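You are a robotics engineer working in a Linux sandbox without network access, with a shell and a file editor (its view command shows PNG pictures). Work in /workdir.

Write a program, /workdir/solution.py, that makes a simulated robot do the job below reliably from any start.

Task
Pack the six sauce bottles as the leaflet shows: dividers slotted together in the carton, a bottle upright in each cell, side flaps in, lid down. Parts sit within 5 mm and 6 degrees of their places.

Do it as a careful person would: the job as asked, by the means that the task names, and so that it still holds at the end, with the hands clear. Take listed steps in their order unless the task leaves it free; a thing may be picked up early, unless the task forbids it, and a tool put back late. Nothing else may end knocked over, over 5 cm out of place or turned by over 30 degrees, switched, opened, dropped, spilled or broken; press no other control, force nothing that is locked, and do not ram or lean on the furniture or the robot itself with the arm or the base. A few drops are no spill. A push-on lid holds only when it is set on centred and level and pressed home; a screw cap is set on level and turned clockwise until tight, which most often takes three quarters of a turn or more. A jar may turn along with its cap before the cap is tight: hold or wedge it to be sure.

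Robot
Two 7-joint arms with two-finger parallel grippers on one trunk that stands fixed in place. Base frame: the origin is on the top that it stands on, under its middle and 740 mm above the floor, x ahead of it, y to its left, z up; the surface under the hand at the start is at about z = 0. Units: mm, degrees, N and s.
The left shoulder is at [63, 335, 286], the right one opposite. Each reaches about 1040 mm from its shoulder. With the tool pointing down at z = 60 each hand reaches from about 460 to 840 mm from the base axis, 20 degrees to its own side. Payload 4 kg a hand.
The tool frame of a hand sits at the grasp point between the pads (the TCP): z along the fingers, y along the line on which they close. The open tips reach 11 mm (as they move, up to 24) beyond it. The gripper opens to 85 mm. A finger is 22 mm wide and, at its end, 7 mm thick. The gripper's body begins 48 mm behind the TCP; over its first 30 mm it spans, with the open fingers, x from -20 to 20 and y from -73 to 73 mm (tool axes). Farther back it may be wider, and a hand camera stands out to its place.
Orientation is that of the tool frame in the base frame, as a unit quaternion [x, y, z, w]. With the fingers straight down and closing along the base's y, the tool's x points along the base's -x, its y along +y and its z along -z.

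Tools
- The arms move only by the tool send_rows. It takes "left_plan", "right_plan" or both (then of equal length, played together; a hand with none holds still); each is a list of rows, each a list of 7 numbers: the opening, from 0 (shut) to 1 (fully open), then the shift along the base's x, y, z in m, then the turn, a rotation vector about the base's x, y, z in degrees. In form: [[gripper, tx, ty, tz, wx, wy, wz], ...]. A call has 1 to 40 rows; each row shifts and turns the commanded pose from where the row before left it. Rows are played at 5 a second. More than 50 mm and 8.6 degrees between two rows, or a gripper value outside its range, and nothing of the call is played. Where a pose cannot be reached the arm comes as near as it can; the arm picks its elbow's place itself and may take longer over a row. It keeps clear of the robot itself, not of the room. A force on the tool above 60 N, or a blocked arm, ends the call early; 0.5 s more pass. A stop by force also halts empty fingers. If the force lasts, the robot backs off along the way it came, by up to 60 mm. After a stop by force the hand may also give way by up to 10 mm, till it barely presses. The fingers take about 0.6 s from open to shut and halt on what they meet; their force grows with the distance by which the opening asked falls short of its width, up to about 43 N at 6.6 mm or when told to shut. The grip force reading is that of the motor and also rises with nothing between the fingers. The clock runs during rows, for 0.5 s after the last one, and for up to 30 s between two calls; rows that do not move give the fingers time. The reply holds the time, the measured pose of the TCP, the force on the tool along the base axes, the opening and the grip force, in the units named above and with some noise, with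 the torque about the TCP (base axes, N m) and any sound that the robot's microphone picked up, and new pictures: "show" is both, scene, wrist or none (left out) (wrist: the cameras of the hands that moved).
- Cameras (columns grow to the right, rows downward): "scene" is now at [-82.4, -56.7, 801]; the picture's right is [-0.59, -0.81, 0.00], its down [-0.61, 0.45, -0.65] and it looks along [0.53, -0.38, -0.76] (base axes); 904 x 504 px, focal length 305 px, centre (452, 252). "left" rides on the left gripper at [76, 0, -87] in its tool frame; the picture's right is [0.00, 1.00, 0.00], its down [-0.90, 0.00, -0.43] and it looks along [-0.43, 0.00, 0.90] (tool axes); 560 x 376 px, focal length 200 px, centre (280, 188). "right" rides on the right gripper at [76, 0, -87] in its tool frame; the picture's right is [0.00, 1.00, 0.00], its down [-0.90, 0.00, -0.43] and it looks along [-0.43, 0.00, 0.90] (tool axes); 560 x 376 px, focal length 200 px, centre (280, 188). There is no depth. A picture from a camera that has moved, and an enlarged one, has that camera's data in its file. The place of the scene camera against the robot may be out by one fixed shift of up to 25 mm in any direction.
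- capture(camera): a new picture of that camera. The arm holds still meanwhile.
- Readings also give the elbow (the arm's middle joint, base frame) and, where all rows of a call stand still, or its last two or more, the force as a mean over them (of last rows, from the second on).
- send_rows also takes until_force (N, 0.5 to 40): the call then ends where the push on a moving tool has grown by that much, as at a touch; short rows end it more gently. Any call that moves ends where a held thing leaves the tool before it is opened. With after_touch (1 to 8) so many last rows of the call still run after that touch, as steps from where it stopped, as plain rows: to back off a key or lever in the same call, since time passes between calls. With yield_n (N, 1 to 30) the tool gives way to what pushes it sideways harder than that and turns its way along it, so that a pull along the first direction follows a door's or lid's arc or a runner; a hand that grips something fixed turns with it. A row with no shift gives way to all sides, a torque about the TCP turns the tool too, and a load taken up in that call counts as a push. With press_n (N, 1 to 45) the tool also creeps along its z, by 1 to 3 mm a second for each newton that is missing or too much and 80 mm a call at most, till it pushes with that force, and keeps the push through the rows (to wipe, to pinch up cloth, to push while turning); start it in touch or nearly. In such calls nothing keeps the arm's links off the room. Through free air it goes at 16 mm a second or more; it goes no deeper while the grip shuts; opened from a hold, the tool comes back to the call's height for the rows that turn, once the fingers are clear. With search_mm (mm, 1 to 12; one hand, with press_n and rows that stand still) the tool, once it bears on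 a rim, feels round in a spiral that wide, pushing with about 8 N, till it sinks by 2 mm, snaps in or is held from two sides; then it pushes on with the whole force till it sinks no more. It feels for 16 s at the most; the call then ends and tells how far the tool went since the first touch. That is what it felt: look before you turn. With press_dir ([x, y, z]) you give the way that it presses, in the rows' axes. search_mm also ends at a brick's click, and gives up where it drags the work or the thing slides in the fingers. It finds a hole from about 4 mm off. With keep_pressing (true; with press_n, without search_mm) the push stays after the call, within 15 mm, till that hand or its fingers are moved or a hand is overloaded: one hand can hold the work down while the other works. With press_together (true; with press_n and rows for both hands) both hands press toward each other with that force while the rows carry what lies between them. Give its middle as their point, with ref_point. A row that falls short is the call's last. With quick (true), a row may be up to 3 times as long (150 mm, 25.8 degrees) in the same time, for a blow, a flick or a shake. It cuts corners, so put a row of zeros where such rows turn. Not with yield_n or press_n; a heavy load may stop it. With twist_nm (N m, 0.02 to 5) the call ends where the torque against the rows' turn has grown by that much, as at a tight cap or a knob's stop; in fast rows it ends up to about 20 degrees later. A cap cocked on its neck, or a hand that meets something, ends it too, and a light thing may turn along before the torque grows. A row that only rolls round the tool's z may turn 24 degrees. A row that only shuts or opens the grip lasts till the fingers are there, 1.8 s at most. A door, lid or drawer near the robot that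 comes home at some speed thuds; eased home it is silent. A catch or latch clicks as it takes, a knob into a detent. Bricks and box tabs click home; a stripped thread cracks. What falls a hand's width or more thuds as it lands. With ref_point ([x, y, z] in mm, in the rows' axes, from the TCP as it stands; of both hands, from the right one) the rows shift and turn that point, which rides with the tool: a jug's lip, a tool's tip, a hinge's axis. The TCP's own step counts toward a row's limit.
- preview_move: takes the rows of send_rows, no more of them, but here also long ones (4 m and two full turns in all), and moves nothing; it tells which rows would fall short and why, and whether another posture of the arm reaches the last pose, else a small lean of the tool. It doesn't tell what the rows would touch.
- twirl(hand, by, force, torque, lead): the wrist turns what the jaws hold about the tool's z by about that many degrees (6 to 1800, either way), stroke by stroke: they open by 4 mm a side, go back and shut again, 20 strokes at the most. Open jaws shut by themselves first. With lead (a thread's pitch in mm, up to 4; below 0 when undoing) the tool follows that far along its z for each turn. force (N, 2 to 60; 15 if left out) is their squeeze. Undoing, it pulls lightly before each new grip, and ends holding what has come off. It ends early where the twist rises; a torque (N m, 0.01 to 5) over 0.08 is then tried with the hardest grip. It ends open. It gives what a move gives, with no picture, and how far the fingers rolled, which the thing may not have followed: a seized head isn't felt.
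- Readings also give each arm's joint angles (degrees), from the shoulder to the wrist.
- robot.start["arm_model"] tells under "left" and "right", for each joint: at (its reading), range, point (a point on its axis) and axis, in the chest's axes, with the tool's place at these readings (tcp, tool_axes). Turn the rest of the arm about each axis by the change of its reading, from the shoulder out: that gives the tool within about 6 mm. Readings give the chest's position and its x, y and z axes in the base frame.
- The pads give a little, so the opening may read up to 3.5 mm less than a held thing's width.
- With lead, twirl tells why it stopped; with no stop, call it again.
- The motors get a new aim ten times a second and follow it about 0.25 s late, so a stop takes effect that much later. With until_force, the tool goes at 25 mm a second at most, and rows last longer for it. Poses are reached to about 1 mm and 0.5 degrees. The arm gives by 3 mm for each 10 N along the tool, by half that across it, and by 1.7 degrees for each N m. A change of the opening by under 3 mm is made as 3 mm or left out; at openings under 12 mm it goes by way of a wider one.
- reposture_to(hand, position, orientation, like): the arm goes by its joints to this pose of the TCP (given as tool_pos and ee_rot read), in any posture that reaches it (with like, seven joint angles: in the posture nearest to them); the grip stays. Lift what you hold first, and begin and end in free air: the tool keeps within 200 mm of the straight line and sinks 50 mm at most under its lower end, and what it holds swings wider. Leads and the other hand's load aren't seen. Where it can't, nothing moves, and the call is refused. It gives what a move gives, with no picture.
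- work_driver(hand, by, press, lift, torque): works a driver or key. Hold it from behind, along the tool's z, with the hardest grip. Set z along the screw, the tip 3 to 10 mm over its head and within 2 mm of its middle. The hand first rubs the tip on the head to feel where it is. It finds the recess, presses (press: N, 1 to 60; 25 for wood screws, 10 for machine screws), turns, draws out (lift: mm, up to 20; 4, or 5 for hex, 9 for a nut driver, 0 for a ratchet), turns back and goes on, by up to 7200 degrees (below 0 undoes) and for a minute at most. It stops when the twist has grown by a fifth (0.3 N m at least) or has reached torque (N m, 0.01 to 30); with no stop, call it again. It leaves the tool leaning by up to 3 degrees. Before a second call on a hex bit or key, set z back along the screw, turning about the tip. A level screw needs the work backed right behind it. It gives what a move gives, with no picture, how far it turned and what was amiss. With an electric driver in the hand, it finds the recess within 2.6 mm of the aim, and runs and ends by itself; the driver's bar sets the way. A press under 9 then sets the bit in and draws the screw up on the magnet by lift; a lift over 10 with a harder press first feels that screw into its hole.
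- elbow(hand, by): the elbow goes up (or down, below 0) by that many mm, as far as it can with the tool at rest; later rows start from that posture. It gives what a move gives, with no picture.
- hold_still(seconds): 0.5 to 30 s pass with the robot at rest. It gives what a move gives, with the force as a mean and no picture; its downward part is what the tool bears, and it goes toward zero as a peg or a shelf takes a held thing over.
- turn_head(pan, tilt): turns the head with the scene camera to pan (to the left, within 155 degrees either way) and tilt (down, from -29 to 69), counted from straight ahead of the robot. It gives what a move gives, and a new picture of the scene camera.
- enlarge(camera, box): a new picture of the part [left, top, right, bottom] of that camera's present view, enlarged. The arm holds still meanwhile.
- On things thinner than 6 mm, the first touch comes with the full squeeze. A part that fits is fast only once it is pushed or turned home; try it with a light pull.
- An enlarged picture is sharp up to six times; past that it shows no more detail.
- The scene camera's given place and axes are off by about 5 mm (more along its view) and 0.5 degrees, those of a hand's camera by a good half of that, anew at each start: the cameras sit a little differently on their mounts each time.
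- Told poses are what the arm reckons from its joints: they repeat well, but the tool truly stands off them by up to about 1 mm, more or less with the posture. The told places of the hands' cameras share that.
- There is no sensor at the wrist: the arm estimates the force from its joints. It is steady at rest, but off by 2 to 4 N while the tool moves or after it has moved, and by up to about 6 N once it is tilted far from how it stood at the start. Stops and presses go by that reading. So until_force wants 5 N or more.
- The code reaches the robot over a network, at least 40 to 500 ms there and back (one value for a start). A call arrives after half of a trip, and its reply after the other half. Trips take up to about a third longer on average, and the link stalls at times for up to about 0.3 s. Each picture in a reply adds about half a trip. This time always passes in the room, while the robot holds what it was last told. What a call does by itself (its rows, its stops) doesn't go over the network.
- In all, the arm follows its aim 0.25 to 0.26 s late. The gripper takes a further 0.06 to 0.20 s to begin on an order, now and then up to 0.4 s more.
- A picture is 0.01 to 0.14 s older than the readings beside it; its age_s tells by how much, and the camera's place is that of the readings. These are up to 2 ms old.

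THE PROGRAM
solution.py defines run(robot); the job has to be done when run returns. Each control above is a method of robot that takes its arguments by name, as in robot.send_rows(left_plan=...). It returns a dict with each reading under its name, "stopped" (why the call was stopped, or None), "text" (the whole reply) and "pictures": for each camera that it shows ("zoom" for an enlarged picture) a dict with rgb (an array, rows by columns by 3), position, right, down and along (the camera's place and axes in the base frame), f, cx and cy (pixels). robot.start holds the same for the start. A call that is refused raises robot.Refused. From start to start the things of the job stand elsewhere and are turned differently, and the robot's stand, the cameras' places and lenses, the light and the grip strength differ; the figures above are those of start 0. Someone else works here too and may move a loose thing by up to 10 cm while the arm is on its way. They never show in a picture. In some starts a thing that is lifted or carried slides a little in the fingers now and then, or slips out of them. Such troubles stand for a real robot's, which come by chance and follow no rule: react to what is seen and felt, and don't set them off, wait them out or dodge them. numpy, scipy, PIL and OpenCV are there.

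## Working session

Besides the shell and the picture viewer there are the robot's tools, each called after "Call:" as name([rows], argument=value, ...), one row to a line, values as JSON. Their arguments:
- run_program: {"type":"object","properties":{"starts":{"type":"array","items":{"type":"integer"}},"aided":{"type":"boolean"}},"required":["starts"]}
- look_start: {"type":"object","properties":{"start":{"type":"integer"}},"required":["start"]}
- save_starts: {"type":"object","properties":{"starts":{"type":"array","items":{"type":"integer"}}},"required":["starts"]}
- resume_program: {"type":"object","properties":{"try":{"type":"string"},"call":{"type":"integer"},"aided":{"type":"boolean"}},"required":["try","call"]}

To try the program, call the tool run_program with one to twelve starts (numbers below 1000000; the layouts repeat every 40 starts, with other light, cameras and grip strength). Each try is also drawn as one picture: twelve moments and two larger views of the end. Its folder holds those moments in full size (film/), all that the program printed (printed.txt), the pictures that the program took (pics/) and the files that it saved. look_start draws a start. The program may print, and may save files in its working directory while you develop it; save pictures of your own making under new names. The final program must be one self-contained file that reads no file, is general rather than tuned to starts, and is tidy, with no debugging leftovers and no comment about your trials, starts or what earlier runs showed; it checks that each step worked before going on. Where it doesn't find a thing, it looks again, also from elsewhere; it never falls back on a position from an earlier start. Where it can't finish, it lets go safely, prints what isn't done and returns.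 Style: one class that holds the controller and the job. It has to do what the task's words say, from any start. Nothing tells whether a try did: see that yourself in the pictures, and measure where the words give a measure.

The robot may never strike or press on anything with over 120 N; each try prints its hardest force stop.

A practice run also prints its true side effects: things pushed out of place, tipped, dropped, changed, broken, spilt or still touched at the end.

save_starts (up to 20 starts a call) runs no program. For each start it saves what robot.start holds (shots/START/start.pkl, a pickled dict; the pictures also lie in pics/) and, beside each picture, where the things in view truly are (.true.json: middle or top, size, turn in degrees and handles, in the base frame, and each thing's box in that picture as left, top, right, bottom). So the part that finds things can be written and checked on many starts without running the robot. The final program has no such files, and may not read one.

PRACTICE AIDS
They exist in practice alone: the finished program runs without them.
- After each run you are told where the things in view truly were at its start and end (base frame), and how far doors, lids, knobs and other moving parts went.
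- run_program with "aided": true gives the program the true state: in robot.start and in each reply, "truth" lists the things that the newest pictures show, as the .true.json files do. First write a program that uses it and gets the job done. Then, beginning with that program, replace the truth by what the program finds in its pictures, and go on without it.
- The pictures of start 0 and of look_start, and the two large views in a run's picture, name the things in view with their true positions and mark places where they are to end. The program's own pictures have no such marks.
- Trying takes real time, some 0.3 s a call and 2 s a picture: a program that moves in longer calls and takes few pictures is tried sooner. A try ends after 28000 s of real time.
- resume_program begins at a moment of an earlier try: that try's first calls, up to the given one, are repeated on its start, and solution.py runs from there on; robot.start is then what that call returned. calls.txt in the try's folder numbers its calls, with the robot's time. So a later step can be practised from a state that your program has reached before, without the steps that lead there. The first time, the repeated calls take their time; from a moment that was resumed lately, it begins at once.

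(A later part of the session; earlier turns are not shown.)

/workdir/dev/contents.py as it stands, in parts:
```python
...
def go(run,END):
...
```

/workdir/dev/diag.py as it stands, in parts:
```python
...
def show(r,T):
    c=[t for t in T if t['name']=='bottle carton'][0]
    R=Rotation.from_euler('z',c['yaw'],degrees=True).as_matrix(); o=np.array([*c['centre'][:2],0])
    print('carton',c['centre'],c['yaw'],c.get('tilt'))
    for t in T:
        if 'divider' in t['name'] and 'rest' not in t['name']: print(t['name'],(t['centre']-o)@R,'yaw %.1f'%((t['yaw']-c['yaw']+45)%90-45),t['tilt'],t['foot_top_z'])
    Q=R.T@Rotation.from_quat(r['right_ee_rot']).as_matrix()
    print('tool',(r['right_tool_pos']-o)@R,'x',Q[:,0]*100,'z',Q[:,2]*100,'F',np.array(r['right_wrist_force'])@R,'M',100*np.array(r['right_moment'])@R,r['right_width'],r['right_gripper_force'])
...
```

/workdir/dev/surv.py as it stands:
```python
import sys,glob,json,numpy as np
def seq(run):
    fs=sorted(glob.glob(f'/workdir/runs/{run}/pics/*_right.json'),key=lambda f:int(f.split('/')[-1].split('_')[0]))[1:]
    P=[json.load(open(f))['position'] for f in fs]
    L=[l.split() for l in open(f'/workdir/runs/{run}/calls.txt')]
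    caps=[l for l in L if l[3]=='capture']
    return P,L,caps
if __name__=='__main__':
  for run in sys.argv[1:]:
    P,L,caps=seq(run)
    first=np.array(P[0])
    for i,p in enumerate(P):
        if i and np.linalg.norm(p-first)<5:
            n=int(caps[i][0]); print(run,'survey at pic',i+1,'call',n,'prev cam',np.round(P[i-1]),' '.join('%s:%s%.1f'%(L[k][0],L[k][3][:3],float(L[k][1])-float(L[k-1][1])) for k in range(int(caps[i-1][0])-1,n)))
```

Call:
run_program(starts=[504,506,507,510,512,513,515,516,519,537,539,540])

```text
start 504: the program ran to its end; ended at 800 s after 382 calls; force stops 0; side effects: none; picture: runs/065_start504/film.png
truly, at the start (base frame, mm): bottle carton middle [333.0, -511.0, 57.0], turned 40.0 degrees; long divider middle [316.0, -785.0, 50.0], turned -162.0 degrees; short divider middle [302.0, -742.0, 50.0], turned -162.0 degrees; short divider middle [288.0, -699.0, 50.0], turned -162.0 degrees; sauce bottle middle [451.0, -339.0, 52.0], turned -75.0 degrees; sauce bottle middle [489.0, -221.0, 52.0], turned -93.0 degrees; sauce bottle middle [325.0, -243.0, 52.0], turned 180.0 degrees; sauce bottle middle [489.0, -540.0, 52.0], turned 72.0 degrees; sauce bottle middle [204.0, -354.0, 52.0], turned -61.0 degrees; sauce bottle middle [349.0, -171.0, 52.0], turned 152.0 degrees; leaflet middle [37.0, -664.0, 133.0], turned 104.0 degrees; bottle carton first side flap middle [258.0, -573.0, 132.0], turned to 118.0 degrees (shut 0.0, open 170.0); divider rest middle [302.0, -742.0, 12.0], turned 108.0 degrees; orange t-shirt middle [290.0, 136.0, 28.0], its own corners (two of the hem, then the upper outer ends) [[353.0, 118.0, 2.0], [324.0, 205.0, 2.0], [294.0, 232.0, 1.0], [334.0, 54.0, 1.0]], the middle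 of its top edge [190.0, 157.0, 2.0], 20% lying open; bottle carton second side flap middle [408.0, -449.0, 132.0], turned to 118.0 degrees (shut 0.0, open 170.0); bottle carton lid middle [282.0, -449.0, 169.0], turned to 112.0 degrees (shut 0.0, open 170.0)
truly, at the end (base frame, mm): bottle carton middle [336.0, -516.0, 57.0], turned 39.0 degrees; sauce bottle middle [399.0, -500.0, 55.0], turned 174.0 degrees; sauce bottle middle [274.0, -531.0, 55.0], turned -9.0 degrees; sauce bottle middle [310.0, -575.0, 55.0], turned 174.0 degrees; sauce bottle middle [364.0, -456.0, 55.0], turned 81.0 degrees; sauce bottle middle [354.0, -538.0, 55.0], turned 72.0 degrees; bottle carton lid middle [336.0, -516.0, 116.0], turned to 0.0 degrees (shut 0.0, open 170.0)
truly, parts that move: bottle carton first side flap turns from 0 (shut) to 170 (open) degrees: 118 at the start, 0.5 to 118.9 on the way, 0.5 at the end; bottle carton second side flap turns from 0 (shut) to 170 (open) degrees: 118 at the start, 0.3 to 118.9 on the way, 0.5 at the end; bottle carton lid turns from 0 (shut) to 170 (open) degrees: 112 at the start, -0 to 135 on the way, 0 at the end
The bottles are packed, the side flaps are in and the lid is down.

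start 506: the program ran to its end; ended at 1090 s after 454 calls; force stops 0; side effects: none; picture: runs/065_start506/film.png
truly, at the start (base frame, mm): bottle carton middle [209.0, -50.0, 57.0], turned 99.0 degrees; long divider middle [227.0, -292.0, 50.0], turned 151.0 degrees; short divider middle [249.0, -253.0, 50.0], turned 151.0 degrees; short divider middle [270.0, -214.0, 50.0], turned 151.0 degrees; sauce bottle middle [224.0, 150.0, 52.0], turned -101.0 degrees; sauce bottle middle [180.0, 279.0, 52.0], turned -73.0 degrees; sauce bottle middle [93.0, 55.0, 52.0], turned 13.0 degrees; sauce bottle middle [304.0, 192.0, 52.0], turned 175.0 degrees; sauce bottle middle [75.0, -75.0, 52.0], turned 18.0 degrees; sauce bottle middle [-51.0, 125.0, 52.0], turned 28.0 degrees; bottle carton first side flap middle [224.0, -146.0, 132.0], turned to 118.0 degrees (shut 0.0, open 170.0); divider rest middle [249.0, -253.0, 12.0], turned 61.0 degrees; bottle carton lid middle [130.0, -62.0, 169.0], turned to 112.0 degrees (shut 0.0, open 170.0); bottle carton second side flap middle [194.0, 46.0, 132.0], turned to 118.0 degrees (shut 0.0, open 170.0)
truly, at the end (base frame, mm): bottle carton middle [253.0, -47.0, 57.0], turned 99.0 degrees
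truly, parts that move: bottle carton first side flap turns from 0 (shut) to 170 (open) degrees: 118 at the start, 0 to 118.7 on the way, 0.5 at the end; bottle carton lid turns from 0 (shut) to 170 (open) degrees: 112 at the start, -0 to 135.1 on the way, 0 at the end; bottle carton second side flap turns from 0 (shut) to 170 (open) degrees: 118 at the start, 0.2 to 118.7 on the way, 0.5 at the end
Setback: a part slipped out of the fingers
The bottles are packed, the side flaps are in and the lid is down.

start 507: the program ran to its end; ended at 900 s after 381 calls; force stops 0; side effects: none; picture: runs/065_start507/film.png
truly, at the start (base frame, mm): bottle carton middle [277.0, -536.0, 57.0], turned 94.0 degrees; long divider middle [268.0, -850.0, 50.0], turned 156.0 degrees; short divider middle [286.0, -809.0, 50.0], turned 156.0 degrees; short divider middle [305.0, -768.0, 50.0], turned 156.0 degrees; sauce bottle middle [293.0, -362.0, 52.0], turned 129.0 degrees; sauce bottle middle [396.0, -488.0, 52.0], turned -167.0 degrees; sauce bottle middle [400.0, -226.0, 52.0], turned 45.0 degrees; sauce bottle middle [313.0, -109.0, 52.0], turned 72.0 degrees; sauce bottle middle [374.0, -403.0, 52.0], turned -92.0 degrees; sauce bottle middle [159.0, -363.0, 52.0], turned -23.0 degrees; leaflet middle [5.0, -667.0, 133.0], turned 98.0 degrees; bottle carton lid middle [197.0, -541.0, 169.0], turned to 112.0 degrees (shut 0.0, open 170.0); bottle carton first side flap middle [284.0, -633.0, 132.0], turned to 118.0 degrees (shut 0.0, open 170.0); divider rest middle [286.0, -809.0, 12.0], turned 66.0 degrees; orange t-shirt middle [240.0, 86.0, 28.0], its own corners (two of the hem, then the upper outer ends) [[303.0, 68.0, 2.0], [274.0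, 155.0, 2.0], [244.0, 182.0, 1.0], [284.0, 4.0, 1.0]], the middle of its top edge [140.0, 107.0, 2.0], 20% lying open
truly, at the end (base frame, mm): bottle carton middle [283.0, -536.0, 57.0], turned 94.0 degrees; sauce bottle middle [308.0, -476.0, 55.0], turned 118.0 degrees; sauce bottle middle [257.0, -596.0, 55.0], turned -177.0 degrees; sauce bottle middle [250.0, -479.0, 55.0], turned 79.0 degrees; sauce bottle middle [316.0, -592.0, 55.0], turned -89.0 degrees; sauce bottle middle [311.0, -532.0, 55.0], turned -133.0 degrees; bottle carton second side flap middle [279.0, -472.0, 112.0], turned to 0.5 degrees (shut 0.0, open 170.0); bottle carton lid middle [283.0, -536.0, 116.0], turned to 0.0 degrees (shut 0.0, open 170.0)
truly, parts that move: bottle carton lid turns from 0 (shut) to 170 (open) degrees: 112 at the start, -0 to 134.9 on the way, 0 at the end; bottle carton first side flap turns from 0 (shut) to 170 (open) degrees: 118 at the start, 0 to 118.8 on the way, 0.5 at the end; bottle carton second side flap turns from 0 (shut) to 170 (open) degrees: 118 at the start, 0 to 118.8 on the way, 0.5 at the end
The bottles are packed, the side flaps are in and the lid is down.

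start 510: the program ran to its end; ended at 854 s after 379 calls; force stops 0; side effects: none; picture: runs/065_start510/film.png
truly, at the start (base frame, mm): bottle carton middle [361.0, -477.0, 57.0], turned -89.0 degrees; long divider middle [350.0, -766.0, 50.0], turned -169.0 degrees; short divider middle [341.0, -722.0, 50.0], turned -169.0 degrees; short divider middle [332.0, -678.0, 50.0], turned -169.0 degrees; sauce bottle middle [539.0, -410.0, 52.0], turned -155.0 degrees; sauce bottle middle [430.0, -244.0, 52.0], turned -164.0 degrees; sauce bottle middle [502.0, -522.0, 52.0], turned -83.0 degrees; sauce bottle middle [532.0, -256.0, 52.0], turned 75.0 degrees; sauce bottle middle [462.0, -336.0, 52.0], turned 99.0 degrees; sauce bottle middle [175.0, -432.0, 52.0], turned 136.0 degrees; leaflet middle [46.0, -707.0, 133.0], turned 83.0 degrees; bottle carton second side flap middle [362.0, -575.0, 132.0], turned to 118.0 degrees (shut 0.0, open 170.0); divider rest middle [341.0, -722.0, 12.0], turned 101.0 degrees; orange t-shirt middle [340.0, 86.0, 28.0], its own corners (two of the hem, then the upper outer ends) [[403.0, 68.0, 2.0], [374.0, 155.0, 2.0], [344.0, 182.0, 1.0], [384.0, 4.0, 1.0]], the middle of its top edge [240.0, 107.0, 2.0], 20% lying open; bottle carton lid middle [441.0, -476.0, 169.0], turned to 112.0 degrees (shut 0.0, open 170.0); bottle carton first side flap middle [360.0, -380.0, 132.0], turned to 118.0 degrees (shut 0.0, open 170.0)
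truly, at the end (base frame, mm): bottle carton middle [352.0, -478.0, 57.0], turned -90.0 degrees; sauce bottle middle [380.0, -535.0, 55.0], turned -80.0 degrees; sauce bottle middle [323.0, -535.0, 55.0], turned 121.0 degrees; sauce bottle middle [381.0, -420.0, 55.0], turned 97.0 degrees; sauce bottle middle [323.0, -421.0, 55.0], turned 120.0 degrees; sauce bottle middle [322.0, -478.0, 55.0], turned 69.0 degrees; bottle carton lid middle [352.0, -478.0, 116.0], turned to 0.0 degrees (shut 0.0, open 170.0); bottle carton first side flap middle [352.0, -414.0, 112.0], turned to 0.5 degrees (shut 0.0, open 170.0)
truly, parts that move: bottle carton second side flap turns from 0 (shut) to 170 (open) degrees: 118 at the start, -0 to 118.7 on the way, 0.5 at the end; bottle carton lid turns from 0 (shut) to 170 (open) degrees: 112 at the start, -0 to 134.9 on the way, 0 at the end; bottle carton first side flap turns from 0 (shut) to 170 (open) degrees: 118 at the start, 0.3 to 118.7 on the way, 0.5 at the end
The bottles are packed, the side flaps are in and the lid is down.

start 512: the program ran to its end; ended at 823 s after 378 calls; force stops 0; side effects: none; picture: runs/065_start512/film.png
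truly, at the start (base frame, mm): bottle carton middle [257.0, -541.0, 57.0], turned 116.0 degrees; long divider middle [345.0, -828.0, 50.0], turned 168.0 degrees; short divider middle [354.0, -784.0, 50.0], turned 168.0 degrees; short divider middle [364.0, -740.0, 50.0], turned 168.0 degrees; sauce bottle middle [420.0, -243.0, 52.0], turned -56.0 degrees; sauce bottle middle [174.0, -301.0, 52.0], turned 70.0 degrees; sauce bottle middle [490.0, -478.0, 52.0], turned -123.0 degrees; sauce bottle middle [454.0, -659.0, 52.0], turned 86.0 degrees; sauce bottle middle [325.0, -177.0, 52.0], turned 146.0 degrees; sauce bottle middle [364.0, -384.0, 52.0], turned -66.0 degrees; bottle carton first side flap middle [300.0, -629.0, 132.0], turned to 118.0 degrees (shut 0.0, open 170.0); bottle carton lid middle [185.0, -576.0, 169.0], turned to 112.0 degrees (shut 0.0, open 170.0); leaflet middle [2.0, -677.0, 133.0], turned 98.0 degrees; divider rest middle [354.0, -784.0, 12.0], turned 78.0 degrees; bottle carton second side flap middle [214.0, -454.0, 132.0], turned to 118.0 degrees (shut 0.0, open 170.0); orange t-shirt middle [290.0, 36.0, 28.0], its own corners (two of the hem, then the upper outer ends) [[353.0, 18.0, 2.0], [324.0, 105.0, 2.0], [294.0, 132.0, 1.0], [334.0, -46.0, 1.0]], the middle of its top edge [190.0, 57.0, 2.0], 20% lying open
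truly, at the end (base frame, mm): bottle carton middle [260.0, -541.0, 57.0], turned 115.0 degrees; sauce bottle middle [287.0, -529.0, 55.0], turned -92.0 degrees; sauce bottle middle [209.0, -504.0, 55.0], turned -24.0 degrees; sauce bottle middle [258.0, -605.0, 55.0], turned 81.0 degrees; sauce bottle middle [310.0, -582.0, 55.0], turned 21.0 degrees; sauce bottle middle [260.0, -477.0, 55.0], turned -85.0 degrees; bottle carton lid middle [260.0, -541.0, 116.0], turned to 0.0 degrees (shut 0.0, open 170.0)
truly, parts that move: bottle carton first side flap turns from 0 (shut) to 170 (open) degrees: 118 at the start, 0 to 118.6 on the way, 0.5 at the end; bottle carton lid turns from 0 (shut) to 170 (open) degrees: 112 at the start, -0 to 134.9 on the way, 0 at the end; bottle carton second side flap turns from 0 (shut) to 170 (open) degrees: 118 at the start, 0.5 to 118.6 on the way, 0.5 at the end
The bottles are packed, the side flaps are in and the lid is down.

start 513: the program ran to its end; ended at 797 s after 381 calls; force stops 0; side effects: none; picture: runs/065_start513/film.png
truly, at the start (base frame, mm): bottle carton middle [338.0, -430.0, 57.0], turned 117.0 degrees; long divider middle [350.0, -683.0, 50.0], turned 143.0 degrees; short divider middle [377.0, -648.0, 50.0], turned 143.0 degrees; short divider middle [404.0, -612.0, 50.0], turned 143.0 degrees; sauce bottle middle [489.0, -189.0, 52.0], turned 33.0 degrees; sauce bottle middle [535.0, -283.0, 52.0], turned 152.0 degrees; sauce bottle middle [396.0, -256.0, 52.0], turned 56.0 degrees; sauce bottle middle [434.0, -66.0, 52.0], turned 16.0 degrees; sauce bottle middle [482.0, -422.0, 52.0], turned -95.0 degrees; sauce bottle middle [352.0, -132.0, 52.0], turned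 -95.0 degrees; bottle carton lid middle [267.0, -466.0, 169.0], turned to 112.0 degrees (shut 0.0, open 170.0); bottle carton first side flap middle [382.0, -517.0, 132.0], turned to 118.0 degrees (shut 0.0, open 170.0); bottle carton second side flap middle [294.0, -343.0, 132.0], turned to 118.0 degrees (shut 0.0, open 170.0); divider rest middle [377.0, -648.0, 12.0], turned 53.0 degrees; orange t-shirt middle [340.0, 186.0, 28.0], its own corners (two of the hem, then the upper outer ends) [[403.0, 168.0, 2.0], [374.0, 255.0, 2.0], [344.0, 282.0, 1.0], [384.0, 104.0, 1.0]], the middle of its top edge [240.0, 207.0, 2.0], 20% lying open; leaflet middle [62.0, -648.0, 133.0], turned 79.0 degrees
truly, at the end (base frame, mm): bottle carton middle [346.0, -426.0, 57.0], turned 117.0 degrees; sauce bottle middle [400.0, -465.0, 55.0], turned -77.0 degrees; sauce bottle middle [347.0, -491.0, 55.0], turned -32.0 degrees; sauce bottle middle [321.0, -440.0, 55.0], turned 67.0 degrees; sauce bottle middle [294.0, -389.0, 55.0], turned 72.0 degrees; sauce bottle middle [372.0, -414.0, 55.0], turned -113.0 degrees; sauce bottle middle [346.0, -359.0, 55.0], turned -158.0 degrees; bottle carton lid middle [346.0, -426.0, 116.0], turned to 0.0 degrees (shut 0.0, open 170.0); bottle carton second side flap middle [317.0, -368.0, 112.0], turned to 0.5 degrees (shut 0.0, open 170.0)
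truly, parts that move: bottle carton lid turns from 0 (shut) to 170 (open) degrees: 112 at the start, -0 to 134.9 on the way, 0 at the end; bottle carton first side flap turns from 0 (shut) to 170 (open) degrees: 118 at the start, 0.2 to 119.1 on the way, 0.5 at the end; bottle carton second side flap turns from 0 (shut) to 170 (open) degrees: 118 at the start, 0 to 119.1 on the way, 0.5 at the end
The bottles are packed, the side flaps are in and the lid is down.

start 515: the program ran to its end; ended at 960 s after 370 calls; force stops 0; side effects: none; picture: runs/065_start515/film.png
truly, at the start (base frame, mm): bottle carton middle [311.0, -386.0, 57.0], turned -107.0 degrees; long divider middle [482.0, -743.0, 50.0], turned -155.0 degrees; short divider middle [462.0, -702.0, 50.0], turned -155.0 degrees; short divider middle [443.0, -662.0, 50.0], turned -155.0 degrees; sauce bottle middle [491.0, -556.0, 52.0], turned -103.0 degrees; sauce bottle middle [398.0, -176.0, 52.0], turned -86.0 degrees; sauce bottle middle [222.0, -52.0, 52.0], turned 149.0 degrees; sauce bottle middle [305.0, -217.0, 52.0], turned -156.0 degrees; sauce bottle middle [200.0, -197.0, 52.0], turned -19.0 degrees; sauce bottle middle [530.0, -67.0, 52.0], turned -37.0 degrees; bottle carton lid middle [388.0, -409.0, 169.0], turned to 112.0 degrees (shut 0.0, open 170.0); bottle carton second side flap middle [283.0, -479.0, 132.0], turned to 118.0 degrees (shut 0.0, open 170.0); bottle carton first side flap middle [340.0, -293.0, 132.0], turned to 118.0 degrees (shut 0.0, open 170.0); orange t-shirt middle [340.0, 186.0, 28.0], its own corners (two of the hem, then the upper outer ends) [[403.0, 168.0, 2.0], [374.0, 255.0, 2.0], [344.0, 282.0, 1.0], [384.0, 104.0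, 1.0]], the middle of its top edge [240.0, 207.0, 2.0], 20% lying open
truly, at the end (base frame, mm): bottle carton middle [306.0, -387.0, 57.0], turned -107.0 degrees; long divider middle [306.0, -387.0, 45.0], turned -107.0 degrees; short divider middle [315.0, -360.0, 45.0], turned -16.0 degrees; short divider middle [298.0, -414.0, 45.0], turned -18.0 degrees; sauce bottle middle [351.0, -342.0, 55.0], turned -44.0 degrees; sauce bottle middle [278.0, -378.0, 55.0], turned -134.0 degrees; sauce bottle middle [262.0, -433.0, 55.0], turned 9.0 degrees; sauce bottle middle [297.0, -325.0, 55.0], turned -159.0 degrees; sauce bottle middle [319.0, -451.0, 55.0], turned -129.0 degrees; bottle carton lid middle [306.0, -387.0, 116.0], turned to 0.0 degrees (shut 0.0, open 170.0); bottle carton second side flap middle [287.0, -449.0, 112.0], turned to 0.5 degrees (shut 0.0, open 170.0); bottle carton first side flap middle [325.0, -326.0, 112.0], turned to 0.5 degrees (shut 0.0, open 170.0)
truly, parts that move: bottle carton lid turns from 0 (shut) to 170 (open) degrees: 112 at the start, -0 to 135 on the way, 0 at the end; bottle carton second side flap turns from 0 (shut) to 170 (open) degrees: 118 at the start, 0.2 to 118.4 on the way, 0.5 at the end; bottle carton first side flap turns from 0 (shut) to 170 (open) degrees: 118 at the start, -0 to 118.4 on the way, 0.5 at the end
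The bottles are packed, the side flaps are in and the lid is down.

start 516: the program ran to its end; ended at 891 s after 406 calls; force stops 0; side effects: none; picture: runs/065_start516/film.png
truly, at the start (base frame, mm): bottle carton middle [252.0, -474.0, 57.0], turned 86.0 degrees; long divider middle [291.0, -828.0, 50.0], turned 165.0 degrees; short divider middle [303.0, -784.0, 50.0], turned 165.0 degrees; short divider middle [315.0, -741.0, 50.0], turned 165.0 degrees; sauce bottle middle [376.0, -607.0, 52.0], turned -114.0 degrees; sauce bottle middle [355.0, -145.0, 52.0], turned -80.0 degrees; sauce bottle middle [353.0, -289.0, 52.0], turned 49.0 degrees; sauce bottle middle [444.0, -406.0, 52.0], turned 63.0 degrees; sauce bottle middle [155.0, -265.0, 52.0], turned -15.0 degrees; sauce bottle middle [418.0, -505.0, 52.0], turned -20.0 degrees; bottle carton first side flap middle [245.0, -571.0, 132.0], turned to 118.0 degrees (shut 0.0, open 170.0); bottle carton lid middle [172.0, -468.0, 169.0], turned to 112.0 degrees (shut 0.0, open 170.0); leaflet middle [52.0, -645.0, 133.0], turned 83.0 degrees; bottle carton second side flap middle [258.0, -377.0, 132.0], turned to 118.0 degrees (shut 0.0, open 170.0); divider rest middle [303.0, -784.0, 12.0], turned 75.0 degrees; orange t-shirt middle [240.0, 86.0, 28.0], its own corners (two of the hem, then the upper outer ends) [[303.0, 68.0, 2.0], [274.0, 155.0, 2.0], [244.0, 182.0, 1.0], [284.0, 4.0, 1.0]], the middle of its top edge [140.0, 107.0, 2.0], 20% lying open
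truly, at the end (base frame, mm): bottle carton middle [262.0, -473.0, 57.0], turned 85.0 degrees; sauce bottle middle [229.0, -527.0, 55.0], turned -114.0 degrees; sauce bottle middle [292.0, -475.0, 55.0], turned -162.0 degrees; sauce bottle middle [295.0, -419.0, 55.0], turned -30.0 degrees; sauce bottle middle [287.0, -533.0, 55.0], turned -45.0 degrees; sauce bottle middle [237.0, -414.0, 55.0], turned -145.0 degrees; bottle carton lid middle [262.0, -473.0, 116.0], turned to 0.0 degrees (shut 0.0, open 170.0); bottle carton second side flap middle [268.0, -408.0, 112.0], turned to 0.5 degrees (shut 0.0, open 170.0)
truly, parts that move: bottle carton first side flap turns from 0 (shut) to 170 (open) degrees: 118 at the start, -0 to 119 on the way, 0.5 at the end; bottle carton lid turns from 0 (shut) to 170 (open) degrees: 112 at the start, -0 to 134.5 on the way, 0 at the end; bottle carton second side flap turns from 0 (shut) to 170 (open) degrees: 118 at the start, 0.4 to 119 on the way, 0.5 at the end
The bottles are packed, the side flaps are in and the lid is down.

start 519: the program ran to its end; ended at 798 s after 385 calls; force stops 0; side effects: none; picture: runs/065_start519/film.png
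truly, at the start (base frame, mm): bottle carton middle [449.0, -488.0, 57.0], turned 3.0 degrees; long divider middle [450.0, -717.0, 50.0], turned -174.0 degrees; short divider middle [446.0, -672.0, 50.0], turned -174.0 degrees; short divider middle [441.0, -627.0, 50.0], turned -174.0 degrees; sauce bottle middle [511.0, -280.0, 52.0], turned 163.0 degrees; sauce bottle middle [271.0, -265.0, 52.0], turned -116.0 degrees; sauce bottle middle [396.0, -333.0, 52.0], turned -28.0 degrees; sauce bottle middle [170.0, -301.0, 52.0], turned -143.0 degrees; sauce bottle middle [489.0, -367.0, 52.0], turned -122.0 degrees; sauce bottle middle [482.0, -178.0, 52.0], turned 169.0 degrees; bottle carton lid middle [446.0, -408.0, 169.0], turned to 112.0 degrees (shut 0.0, open 170.0); bottle carton first side flap middle [352.0, -492.0, 132.0], turned to 118.0 degrees (shut 0.0, open 170.0); bottle carton second side flap middle [547.0, -483.0, 132.0], turned to 118.0 degrees (shut 0.0, open 170.0); divider rest middle [446.0, -672.0, 12.0], turned 96.0 degrees; orange t-shirt middle [340.0, 186.0, 28.0], its own corners (two of the hem, then the upper outer ends) [[403.0, 168.0, 2.0], [374.0, 255.0, 2.0], [344.0, 282.0, 1.0], [384.0, 104.0, 1.0]], the middle of its top edge [240.0, 207.0, 2.0], 20% lying open; leaflet middle [87.0, -653.0, 133.0], turned 107.0 degrees
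truly, at the end (base frame, mm): bottle carton middle [449.0, -494.0, 57.0], turned 3.0 degrees; sauce bottle middle [505.0, -463.0, 55.0], turned -89.0 degrees; sauce bottle middle [392.0, -525.0, 55.0], turned -158.0 degrees; sauce bottle middle [509.0, -520.0, 55.0], turned 145.0 degrees; sauce bottle middle [447.0, -467.0, 55.0], turned 115.0 degrees; sauce bottle middle [451.0, -524.0, 55.0], turned 61.0 degrees; sauce bottle middle [391.0, -470.0, 55.0], turned 7.0 degrees; bottle carton lid middle [449.0, -494.0, 116.0], turned to 0.0 degrees (shut 0.0, open 170.0); bottle carton first side flap middle [385.0, -498.0, 112.0], turned to 0.5 degrees (shut 0.0, open 170.0); bottle carton second side flap middle [514.0, -491.0, 112.0], turned to 0.5 degrees (shut 0.0, open 170.0)
truly, parts that move: bottle carton lid turns from 0 (shut) to 170 (open) degrees: 112 at the start, -0 to 134.6 on the way, 0 at the end; bottle carton first side flap turns from 0 (shut) to 170 (open) degrees: 118 at the start, -0 to 119.1 on the way, 0.5 at the end; bottle carton second side flap turns from 0 (shut) to 170 (open) degrees: 118 at the start, 0.3 to 119.1 on the way, 0.5 at the end
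The bottles are packed, the side flaps are in and the lid is down.

start 537: the program ran to its end; ended at 877 s after 379 calls; force stops 0; side effects: none; picture: runs/065_start537/film.png
truly, at the start (base frame, mm): bottle carton middle [246.0, -376.0, 57.0], turned -85.0 degrees; long divider middle [283.0, -640.0, 50.0], turned -150.0 degrees; short divider middle [261.0, -601.0, 50.0], turned -150.0 degrees; short divider middle [238.0, -562.0, 50.0], turned -150.0 degrees; sauce bottle middle [398.0, -464.0, 52.0], turned -122.0 degrees; sauce bottle middle [409.0, -42.0, 52.0], turned 62.0 degrees; sauce bottle middle [424.0, -372.0, 52.0], turned -145.0 degrees; sauce bottle middle [499.0, -174.0, 52.0], turned -14.0 degrees; sauce bottle middle [313.0, -195.0, 52.0], turned -152.0 degrees; sauce bottle middle [419.0, -296.0, 52.0], turned -1.0 degrees; leaflet middle [-2.0, -647.0, 133.0], turned 96.0 degrees; divider rest middle [261.0, -601.0, 12.0], turned 120.0 degrees; bottle carton second side flap middle [254.0, -473.0, 132.0], turned to 118.0 degrees (shut 0.0, open 170.0); bottle carton lid middle [325.0, -369.0, 169.0], turned to 112.0 degrees (shut 0.0, open 170.0); bottle carton first side flap middle [237.0, -279.0, 132.0], turned to 118.0 degrees (shut 0.0, open 170.0); blue shorts middle [262.0, -1130.0, 3.0], its own corners (two of the hem, then the upper outer ends) [[500.0, -1447.0, 7.0], [500.0, -813.0, 7.0], [20.0, -932.0, 7.0], [21.0, -1325.0, 11.0]], the middle of its top edge [20.0, -1130.0, 2.0], 100% lying open
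truly, at the end (base frame, mm): bottle carton middle [233.0, -382.0, 57.0], turned -89.0 degrees; long divider middle [233.0, -381.0, 45.0], turned 91.0 degrees; sauce bottle middle [203.0, -324.0, 55.0], turned -105.0 degrees; sauce bottle middle [264.0, -439.0, 55.0], turned -27.0 degrees; sauce bottle middle [204.0, -441.0, 55.0], turned -174.0 degrees; sauce bottle middle [261.0, -325.0, 55.0], turned 17.0 degrees; sauce bottle middle [263.0, -381.0, 55.0], turned -1.0 degrees; sauce bottle middle [204.0, -382.0, 55.0], turned -30.0 degrees; bottle carton second side flap middle [234.0, -446.0, 112.0], turned to 0.5 degrees (shut 0.0, open 170.0); bottle carton lid middle [233.0, -382.0, 116.0], turned to 0.0 degrees (shut 0.0, open 170.0)
truly, parts that move: bottle carton second side flap turns from 0 (shut) to 170 (open) degrees: 118 at the start, 0.3 to 122.7 on the way, 0.5 at the end; bottle carton lid turns from 0 (shut) to 170 (open) degrees: 112 at the start, -0 to 134.7 on the way, 0 at the end; bottle carton first side flap turns from 0 (shut) to 170 (open) degrees: 118 at the start, 0.5 to 122.2 on the way, 0.5 at the end
The bottles are packed, the side flaps are in and the lid is down.

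start 539: the program ran to its end; ended at 928 s after 389 calls; force stops 0; side effects: none; picture: runs/065_start539/film.png
truly, at the start (base frame, mm): bottle carton middle [205.0, -195.0, 57.0], turned -72.0 degrees; long divider middle [254.0, -454.0, 50.0], turned -153.0 degrees; short divider middle [233.0, -414.0, 50.0], turned -153.0 degrees; short divider middle [213.0, -374.0, 50.0], turned -153.0 degrees; sauce bottle middle [274.0, 67.0, 52.0], turned 124.0 degrees; sauce bottle middle [409.0, 5.0, 52.0], turned 150.0 degrees; sauce bottle middle [80.0, 182.0, 52.0], turned -112.0 degrees; sauce bottle middle [286.0, 168.0, 52.0], turned 111.0 degrees; sauce bottle middle [372.0, -186.0, 52.0], turned -10.0 degrees; sauce bottle middle [158.0, 37.0, 52.0], turned -120.0 degrees; bottle carton lid middle [281.0, -171.0, 169.0], turned to 112.0 degrees (shut 0.0, open 170.0); bottle carton second side flap middle [235.0, -288.0, 132.0], turned to 118.0 degrees (shut 0.0, open 170.0); divider rest middle [233.0, -414.0, 12.0], turned 117.0 degrees; bottle carton first side flap middle [176.0, -103.0, 132.0], turned to 118.0 degrees (shut 0.0, open 170.0)
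truly, at the end (base frame, mm): bottle carton middle [177.0, -185.0, 57.0], turned -74.0 degrees; sauce bottle middle [165.0, -248.0, 55.0], turned -90.0 degrees; sauce bottle middle [206.0, -176.0, 55.0], turned 170.0 degrees
truly, parts that move: bottle carton lid turns from 0 (shut) to 170 (open) degrees: 112 at the start, -0 to 134.8 on the way, 0 at the end; bottle carton second side flap turns from 0 (shut) to 170 (open) degrees: 118 at the start, 0.5 to 118.5 on the way, 0.5 at the end; bottle carton first side flap turns from 0 (shut) to 170 (open) degrees: 118 at the start, -0 to 124.9 on the way, 0.5 at the end
The bottles are packed, the side flaps are in and the lid is down.

start 540: the program ran to its end; ended at 1037 s after 463 calls; force stops 0; side effects: none; picture: runs/065_start540/film.png
truly, at the start (base frame, mm): bottle carton middle [243.0, -345.0, 57.0], turned -88.0 degrees; long divider middle [268.0, -678.0, 50.0], turned -146.0 degrees; short divider middle [242.0, -641.0, 50.0], turned -146.0 degrees; short divider middle [217.0, -603.0, 50.0], turned -146.0 degrees; sauce bottle middle [330.0, -485.0, 52.0], turned -73.0 degrees; sauce bottle middle [249.0, -135.0, 52.0], turned 161.0 degrees; sauce bottle middle [356.0, -154.0, 52.0], turned 107.0 degrees; sauce bottle middle [286.0, -20.0, 52.0], turned 164.0 degrees; sauce bottle middle [437.0, -284.0, 52.0], turned -8.0 degrees; sauce bottle middle [112.0, -151.0, 52.0], turned -48.0 degrees; leaflet middle [23.0, -624.0, 133.0], turned 87.0 degrees; bottle carton second side flap middle [246.0, -442.0, 132.0], turned to 118.0 degrees (shut 0.0, open 170.0); divider rest middle [242.0, -641.0, 12.0], turned 124.0 degrees; bottle carton first side flap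 middle [240.0, -248.0, 132.0], turned to 118.0 degrees (shut 0.0, open 170.0); bottle carton lid middle [323.0, -343.0, 169.0], turned to 112.0 degrees (shut 0.0, open 170.0)
truly, at the end (base frame, mm): bottle carton middle [225.0, -342.0, 57.0], turned -93.0 degrees; sauce bottle middle [195.0, -399.0, 55.0], turned 73.0 degrees; sauce bottle middle [199.0, -283.0, 55.0], turned -21.0 degrees; sauce bottle middle [253.0, -400.0, 55.0], turned 16.0 degrees; sauce bottle middle [258.0, -286.0, 55.0], turned -126.0 degrees; sauce bottle middle [255.0, -343.0, 55.0], turned 139.0 degrees; bottle carton lid middle [225.0, -342.0, 116.0], turned to 0.0 degrees (shut 0.0, open 170.0)
truly, parts that move: bottle carton second side flap turns from 0 (shut) to 170 (open) degrees: 118 at the start, 0.5 to 121.9 on the way, 0.5 at the end; bottle carton first side flap turns from 0 (shut) to 170 (open) degrees: 118 at the start, 0.5 to 121 on the way, 0.5 at the end; bottle carton lid turns from 0 (shut) to 170 (open) degrees: 112 at the start, -0 to 135.5 on the way, 0 at the end
Setback: a part slipped out of the fingers
The bottles are packed, the side flaps are in and the lid is down.
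```

```bash
cd /workdir/dev; python3 surv.py 065_start506 065_start540; python3 -c "
import contents,meas
D={
504:((336,-516,39),[(399,-500),(274,-531),(310,-575),(364,-456),(354,-538)],[]),
506:((253,-47,99),[],[]),
507:((283,-536,94),[(308,-476),(257,-596),(250,-479),(316,-592),(311,-532)],[]),
510:((352,-478,-90),[(380,-535),(323,-535),(381,-420),(323,-421),(322,-478)],[]),
512:((260,-541,115),[(287,-529),(209,-504),(258,-605),(310,-582),(260,-477)],[]),
513:((346,-426,117),[(400,-465),(347,-491),(321,-440),(294,-389),(372,-414),(346,-359)],[]),
515:((306,-387,-107),[(351,-342),(278,-378),(262,-433),(297,-325),(319,-451)],[(306,-387,-107),(315,-360,-16),(298,-414,-18)]),
516:((262,-473,85),[(229,-527),(292,-475),(295,-419),(287,-533),(237,-414)],[]),
519:((449,-494,3),[(505,-463),(392,-525),(509,-520),(447,-467),(451,-524),(391,-470)],[]),
537:((233,-382,-89),[(203,-324),(264,-439),(204,-441),(261,-325),(263,-381),(204,-382)],[(233,-381,91)]),
539:((177,-185,-74),[(165,-248),(206,-176)],[]),
540:((225,-342,-93),[(195,-399),(199,-283),(253,-400),(258,-286),(255,-343)],[])}
contents.go('065',{k:v[0] for k,v in D.items()}); meas.show(D)
"; cd ..; cmp solution.py runs/065_start540/solution.py && echo same; grep -n -i -E "truth|open\(|pickle|import |start [0-9]|print" solution.py; awk 'length>120' solution.py | wc -l
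```

```text
065_start506 survey at pic 66 call 246 prev cam [386. 111. 198.] 238:cap0.2 239:sen1.4 240:sen1.8 241:sen1.9 242:sen1.3 243:sen1.9 244:rep9.9 245:sen1.3 246:cap0.1
065_start540 survey at pic 53 call 202 prev cam [ 423. -115.  246.] 193:cap0.1 194:sen1.2 195:sen1.8 196:sen1.8 197:sen1.4 198:sen1.4 199:sen1.2 200:rep5.3 201:sen1.2 202:cap0.1
504 fit 0.96 bottles 1.1 1.6 0.5 0.7 1.8 1.0 skews 0 1
506 fit 0.91 bottles 2.5 0.5 0.0 1.0 1.1 0.7 skews 0 0
507 fit 0.91 bottles 0.0 1.1 1.4 1.1 0.5 2.5 skews 1 0
510 fit 0.96 bottles 0.0 0.5 1.5 1.0 1.4 1.0 skews 1 0
512 fit 0.92 bottles 2.2 2.7 0.7 0.5 1.1 1.6 skews 1 0
513 fit 0.92 bottles 1.6 2.2 1.8 2.7 2.8 0.5 skews 0 -1
515 fit 0.96 bottles 1.1 1.8 2.0 1.8 2.0 1.0 skews 1 -1
516 fit 0.95 bottles 1.1 1.6 0.7 0.5 1.8 0.5 skews 0 0
519 fit 0.95 bottles 1.4 1.1 1.1 1.8 0.5 0.7 skews 1 -1
537 fit 0.93 bottles 1.6 1.1 0.7 0.5 1.1 0.7 skews 1 -1
539 fit 0.93 bottles 1.1 1.5 1.8 1.8 0.7 1.0 skews 2 0
540 fit 0.97 bottles 0.7 1.6 0.5 0.5 1.1 1.4 skews 1 -2
504 bottles 2.1 1.7 0.8 1.5 0.6 | dividers
506 bottles | dividers
507 bottles 0.2 1.1 1.2 0.2 2.2 | dividers
510 bottles 1.4 1.0 0.0 1.0 1.0 | dividers
512 bottles 0.8 3.3 0.9 1.1 2.0 | dividers
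513 bottles 1.9 0.5 1.2 1.5 1.2 2.2 | dividers
515 bottles 2.0 0.6 1.2 2.6 2.2 | dividers 0.0mm/0deg 0.9mm/1deg 0.9mm/-1deg
516 bottles 1.6 1.2 1.6 1.2 1.8 | dividers
519 bottles 1.1 1.2 0.6 2.0 1.1 2.4 | dividers
537 bottles 0.5 1.1 1.1 1.5 1.1 0.5 | dividers 1.0mm/0deg
539 bottles 0.8 1.5 | dividers
540 bottles 2.1 0.4 2.5 1.1 1.2 | dividers
same
9:import itertools
10:from types import SimpleNamespace
12:import cv2
13:import numpy as np
14:from scipy.spatial.transform import Rotation
1228:                print(f"Setback: {trouble}")
1237:            print(f"The hand could not withdraw: {trouble}")
1256:            print("Not done: " + ", ".join(step[0] for step in steps))
1258:            print("The bottles are packed, the side flaps are in and the lid is down.")
0
```

View /workdir/dev/contents_065.png

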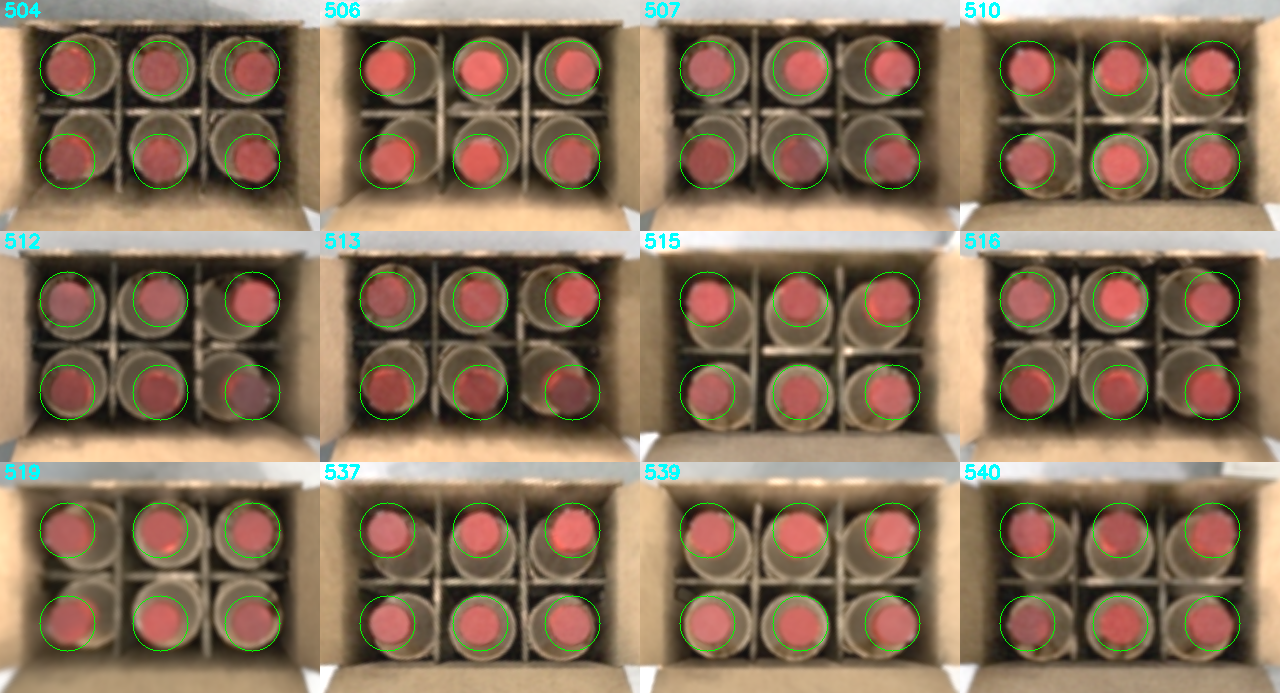

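View /workdir/runs/065_start506/film.png

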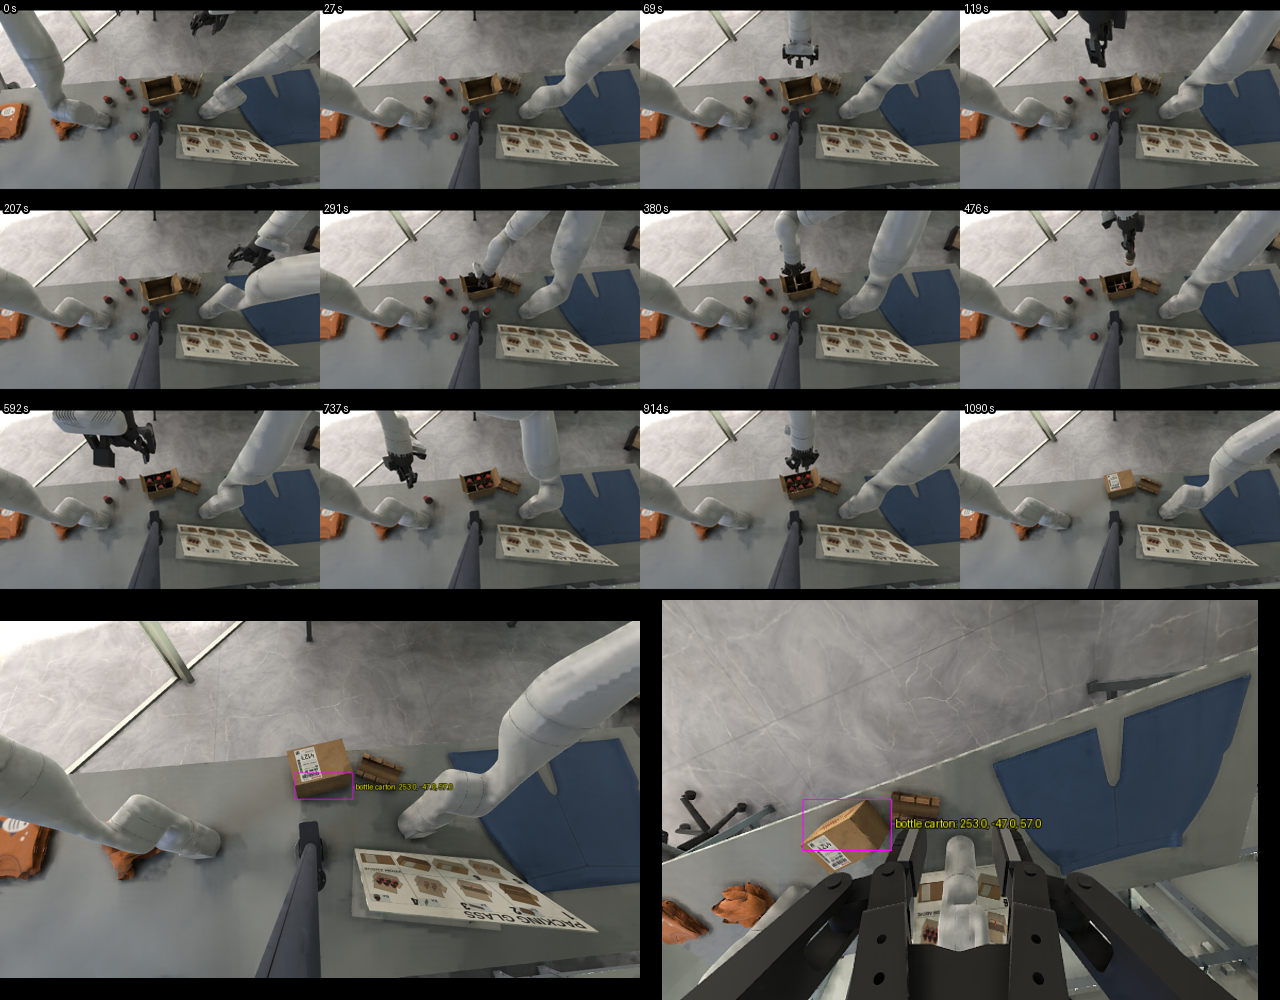

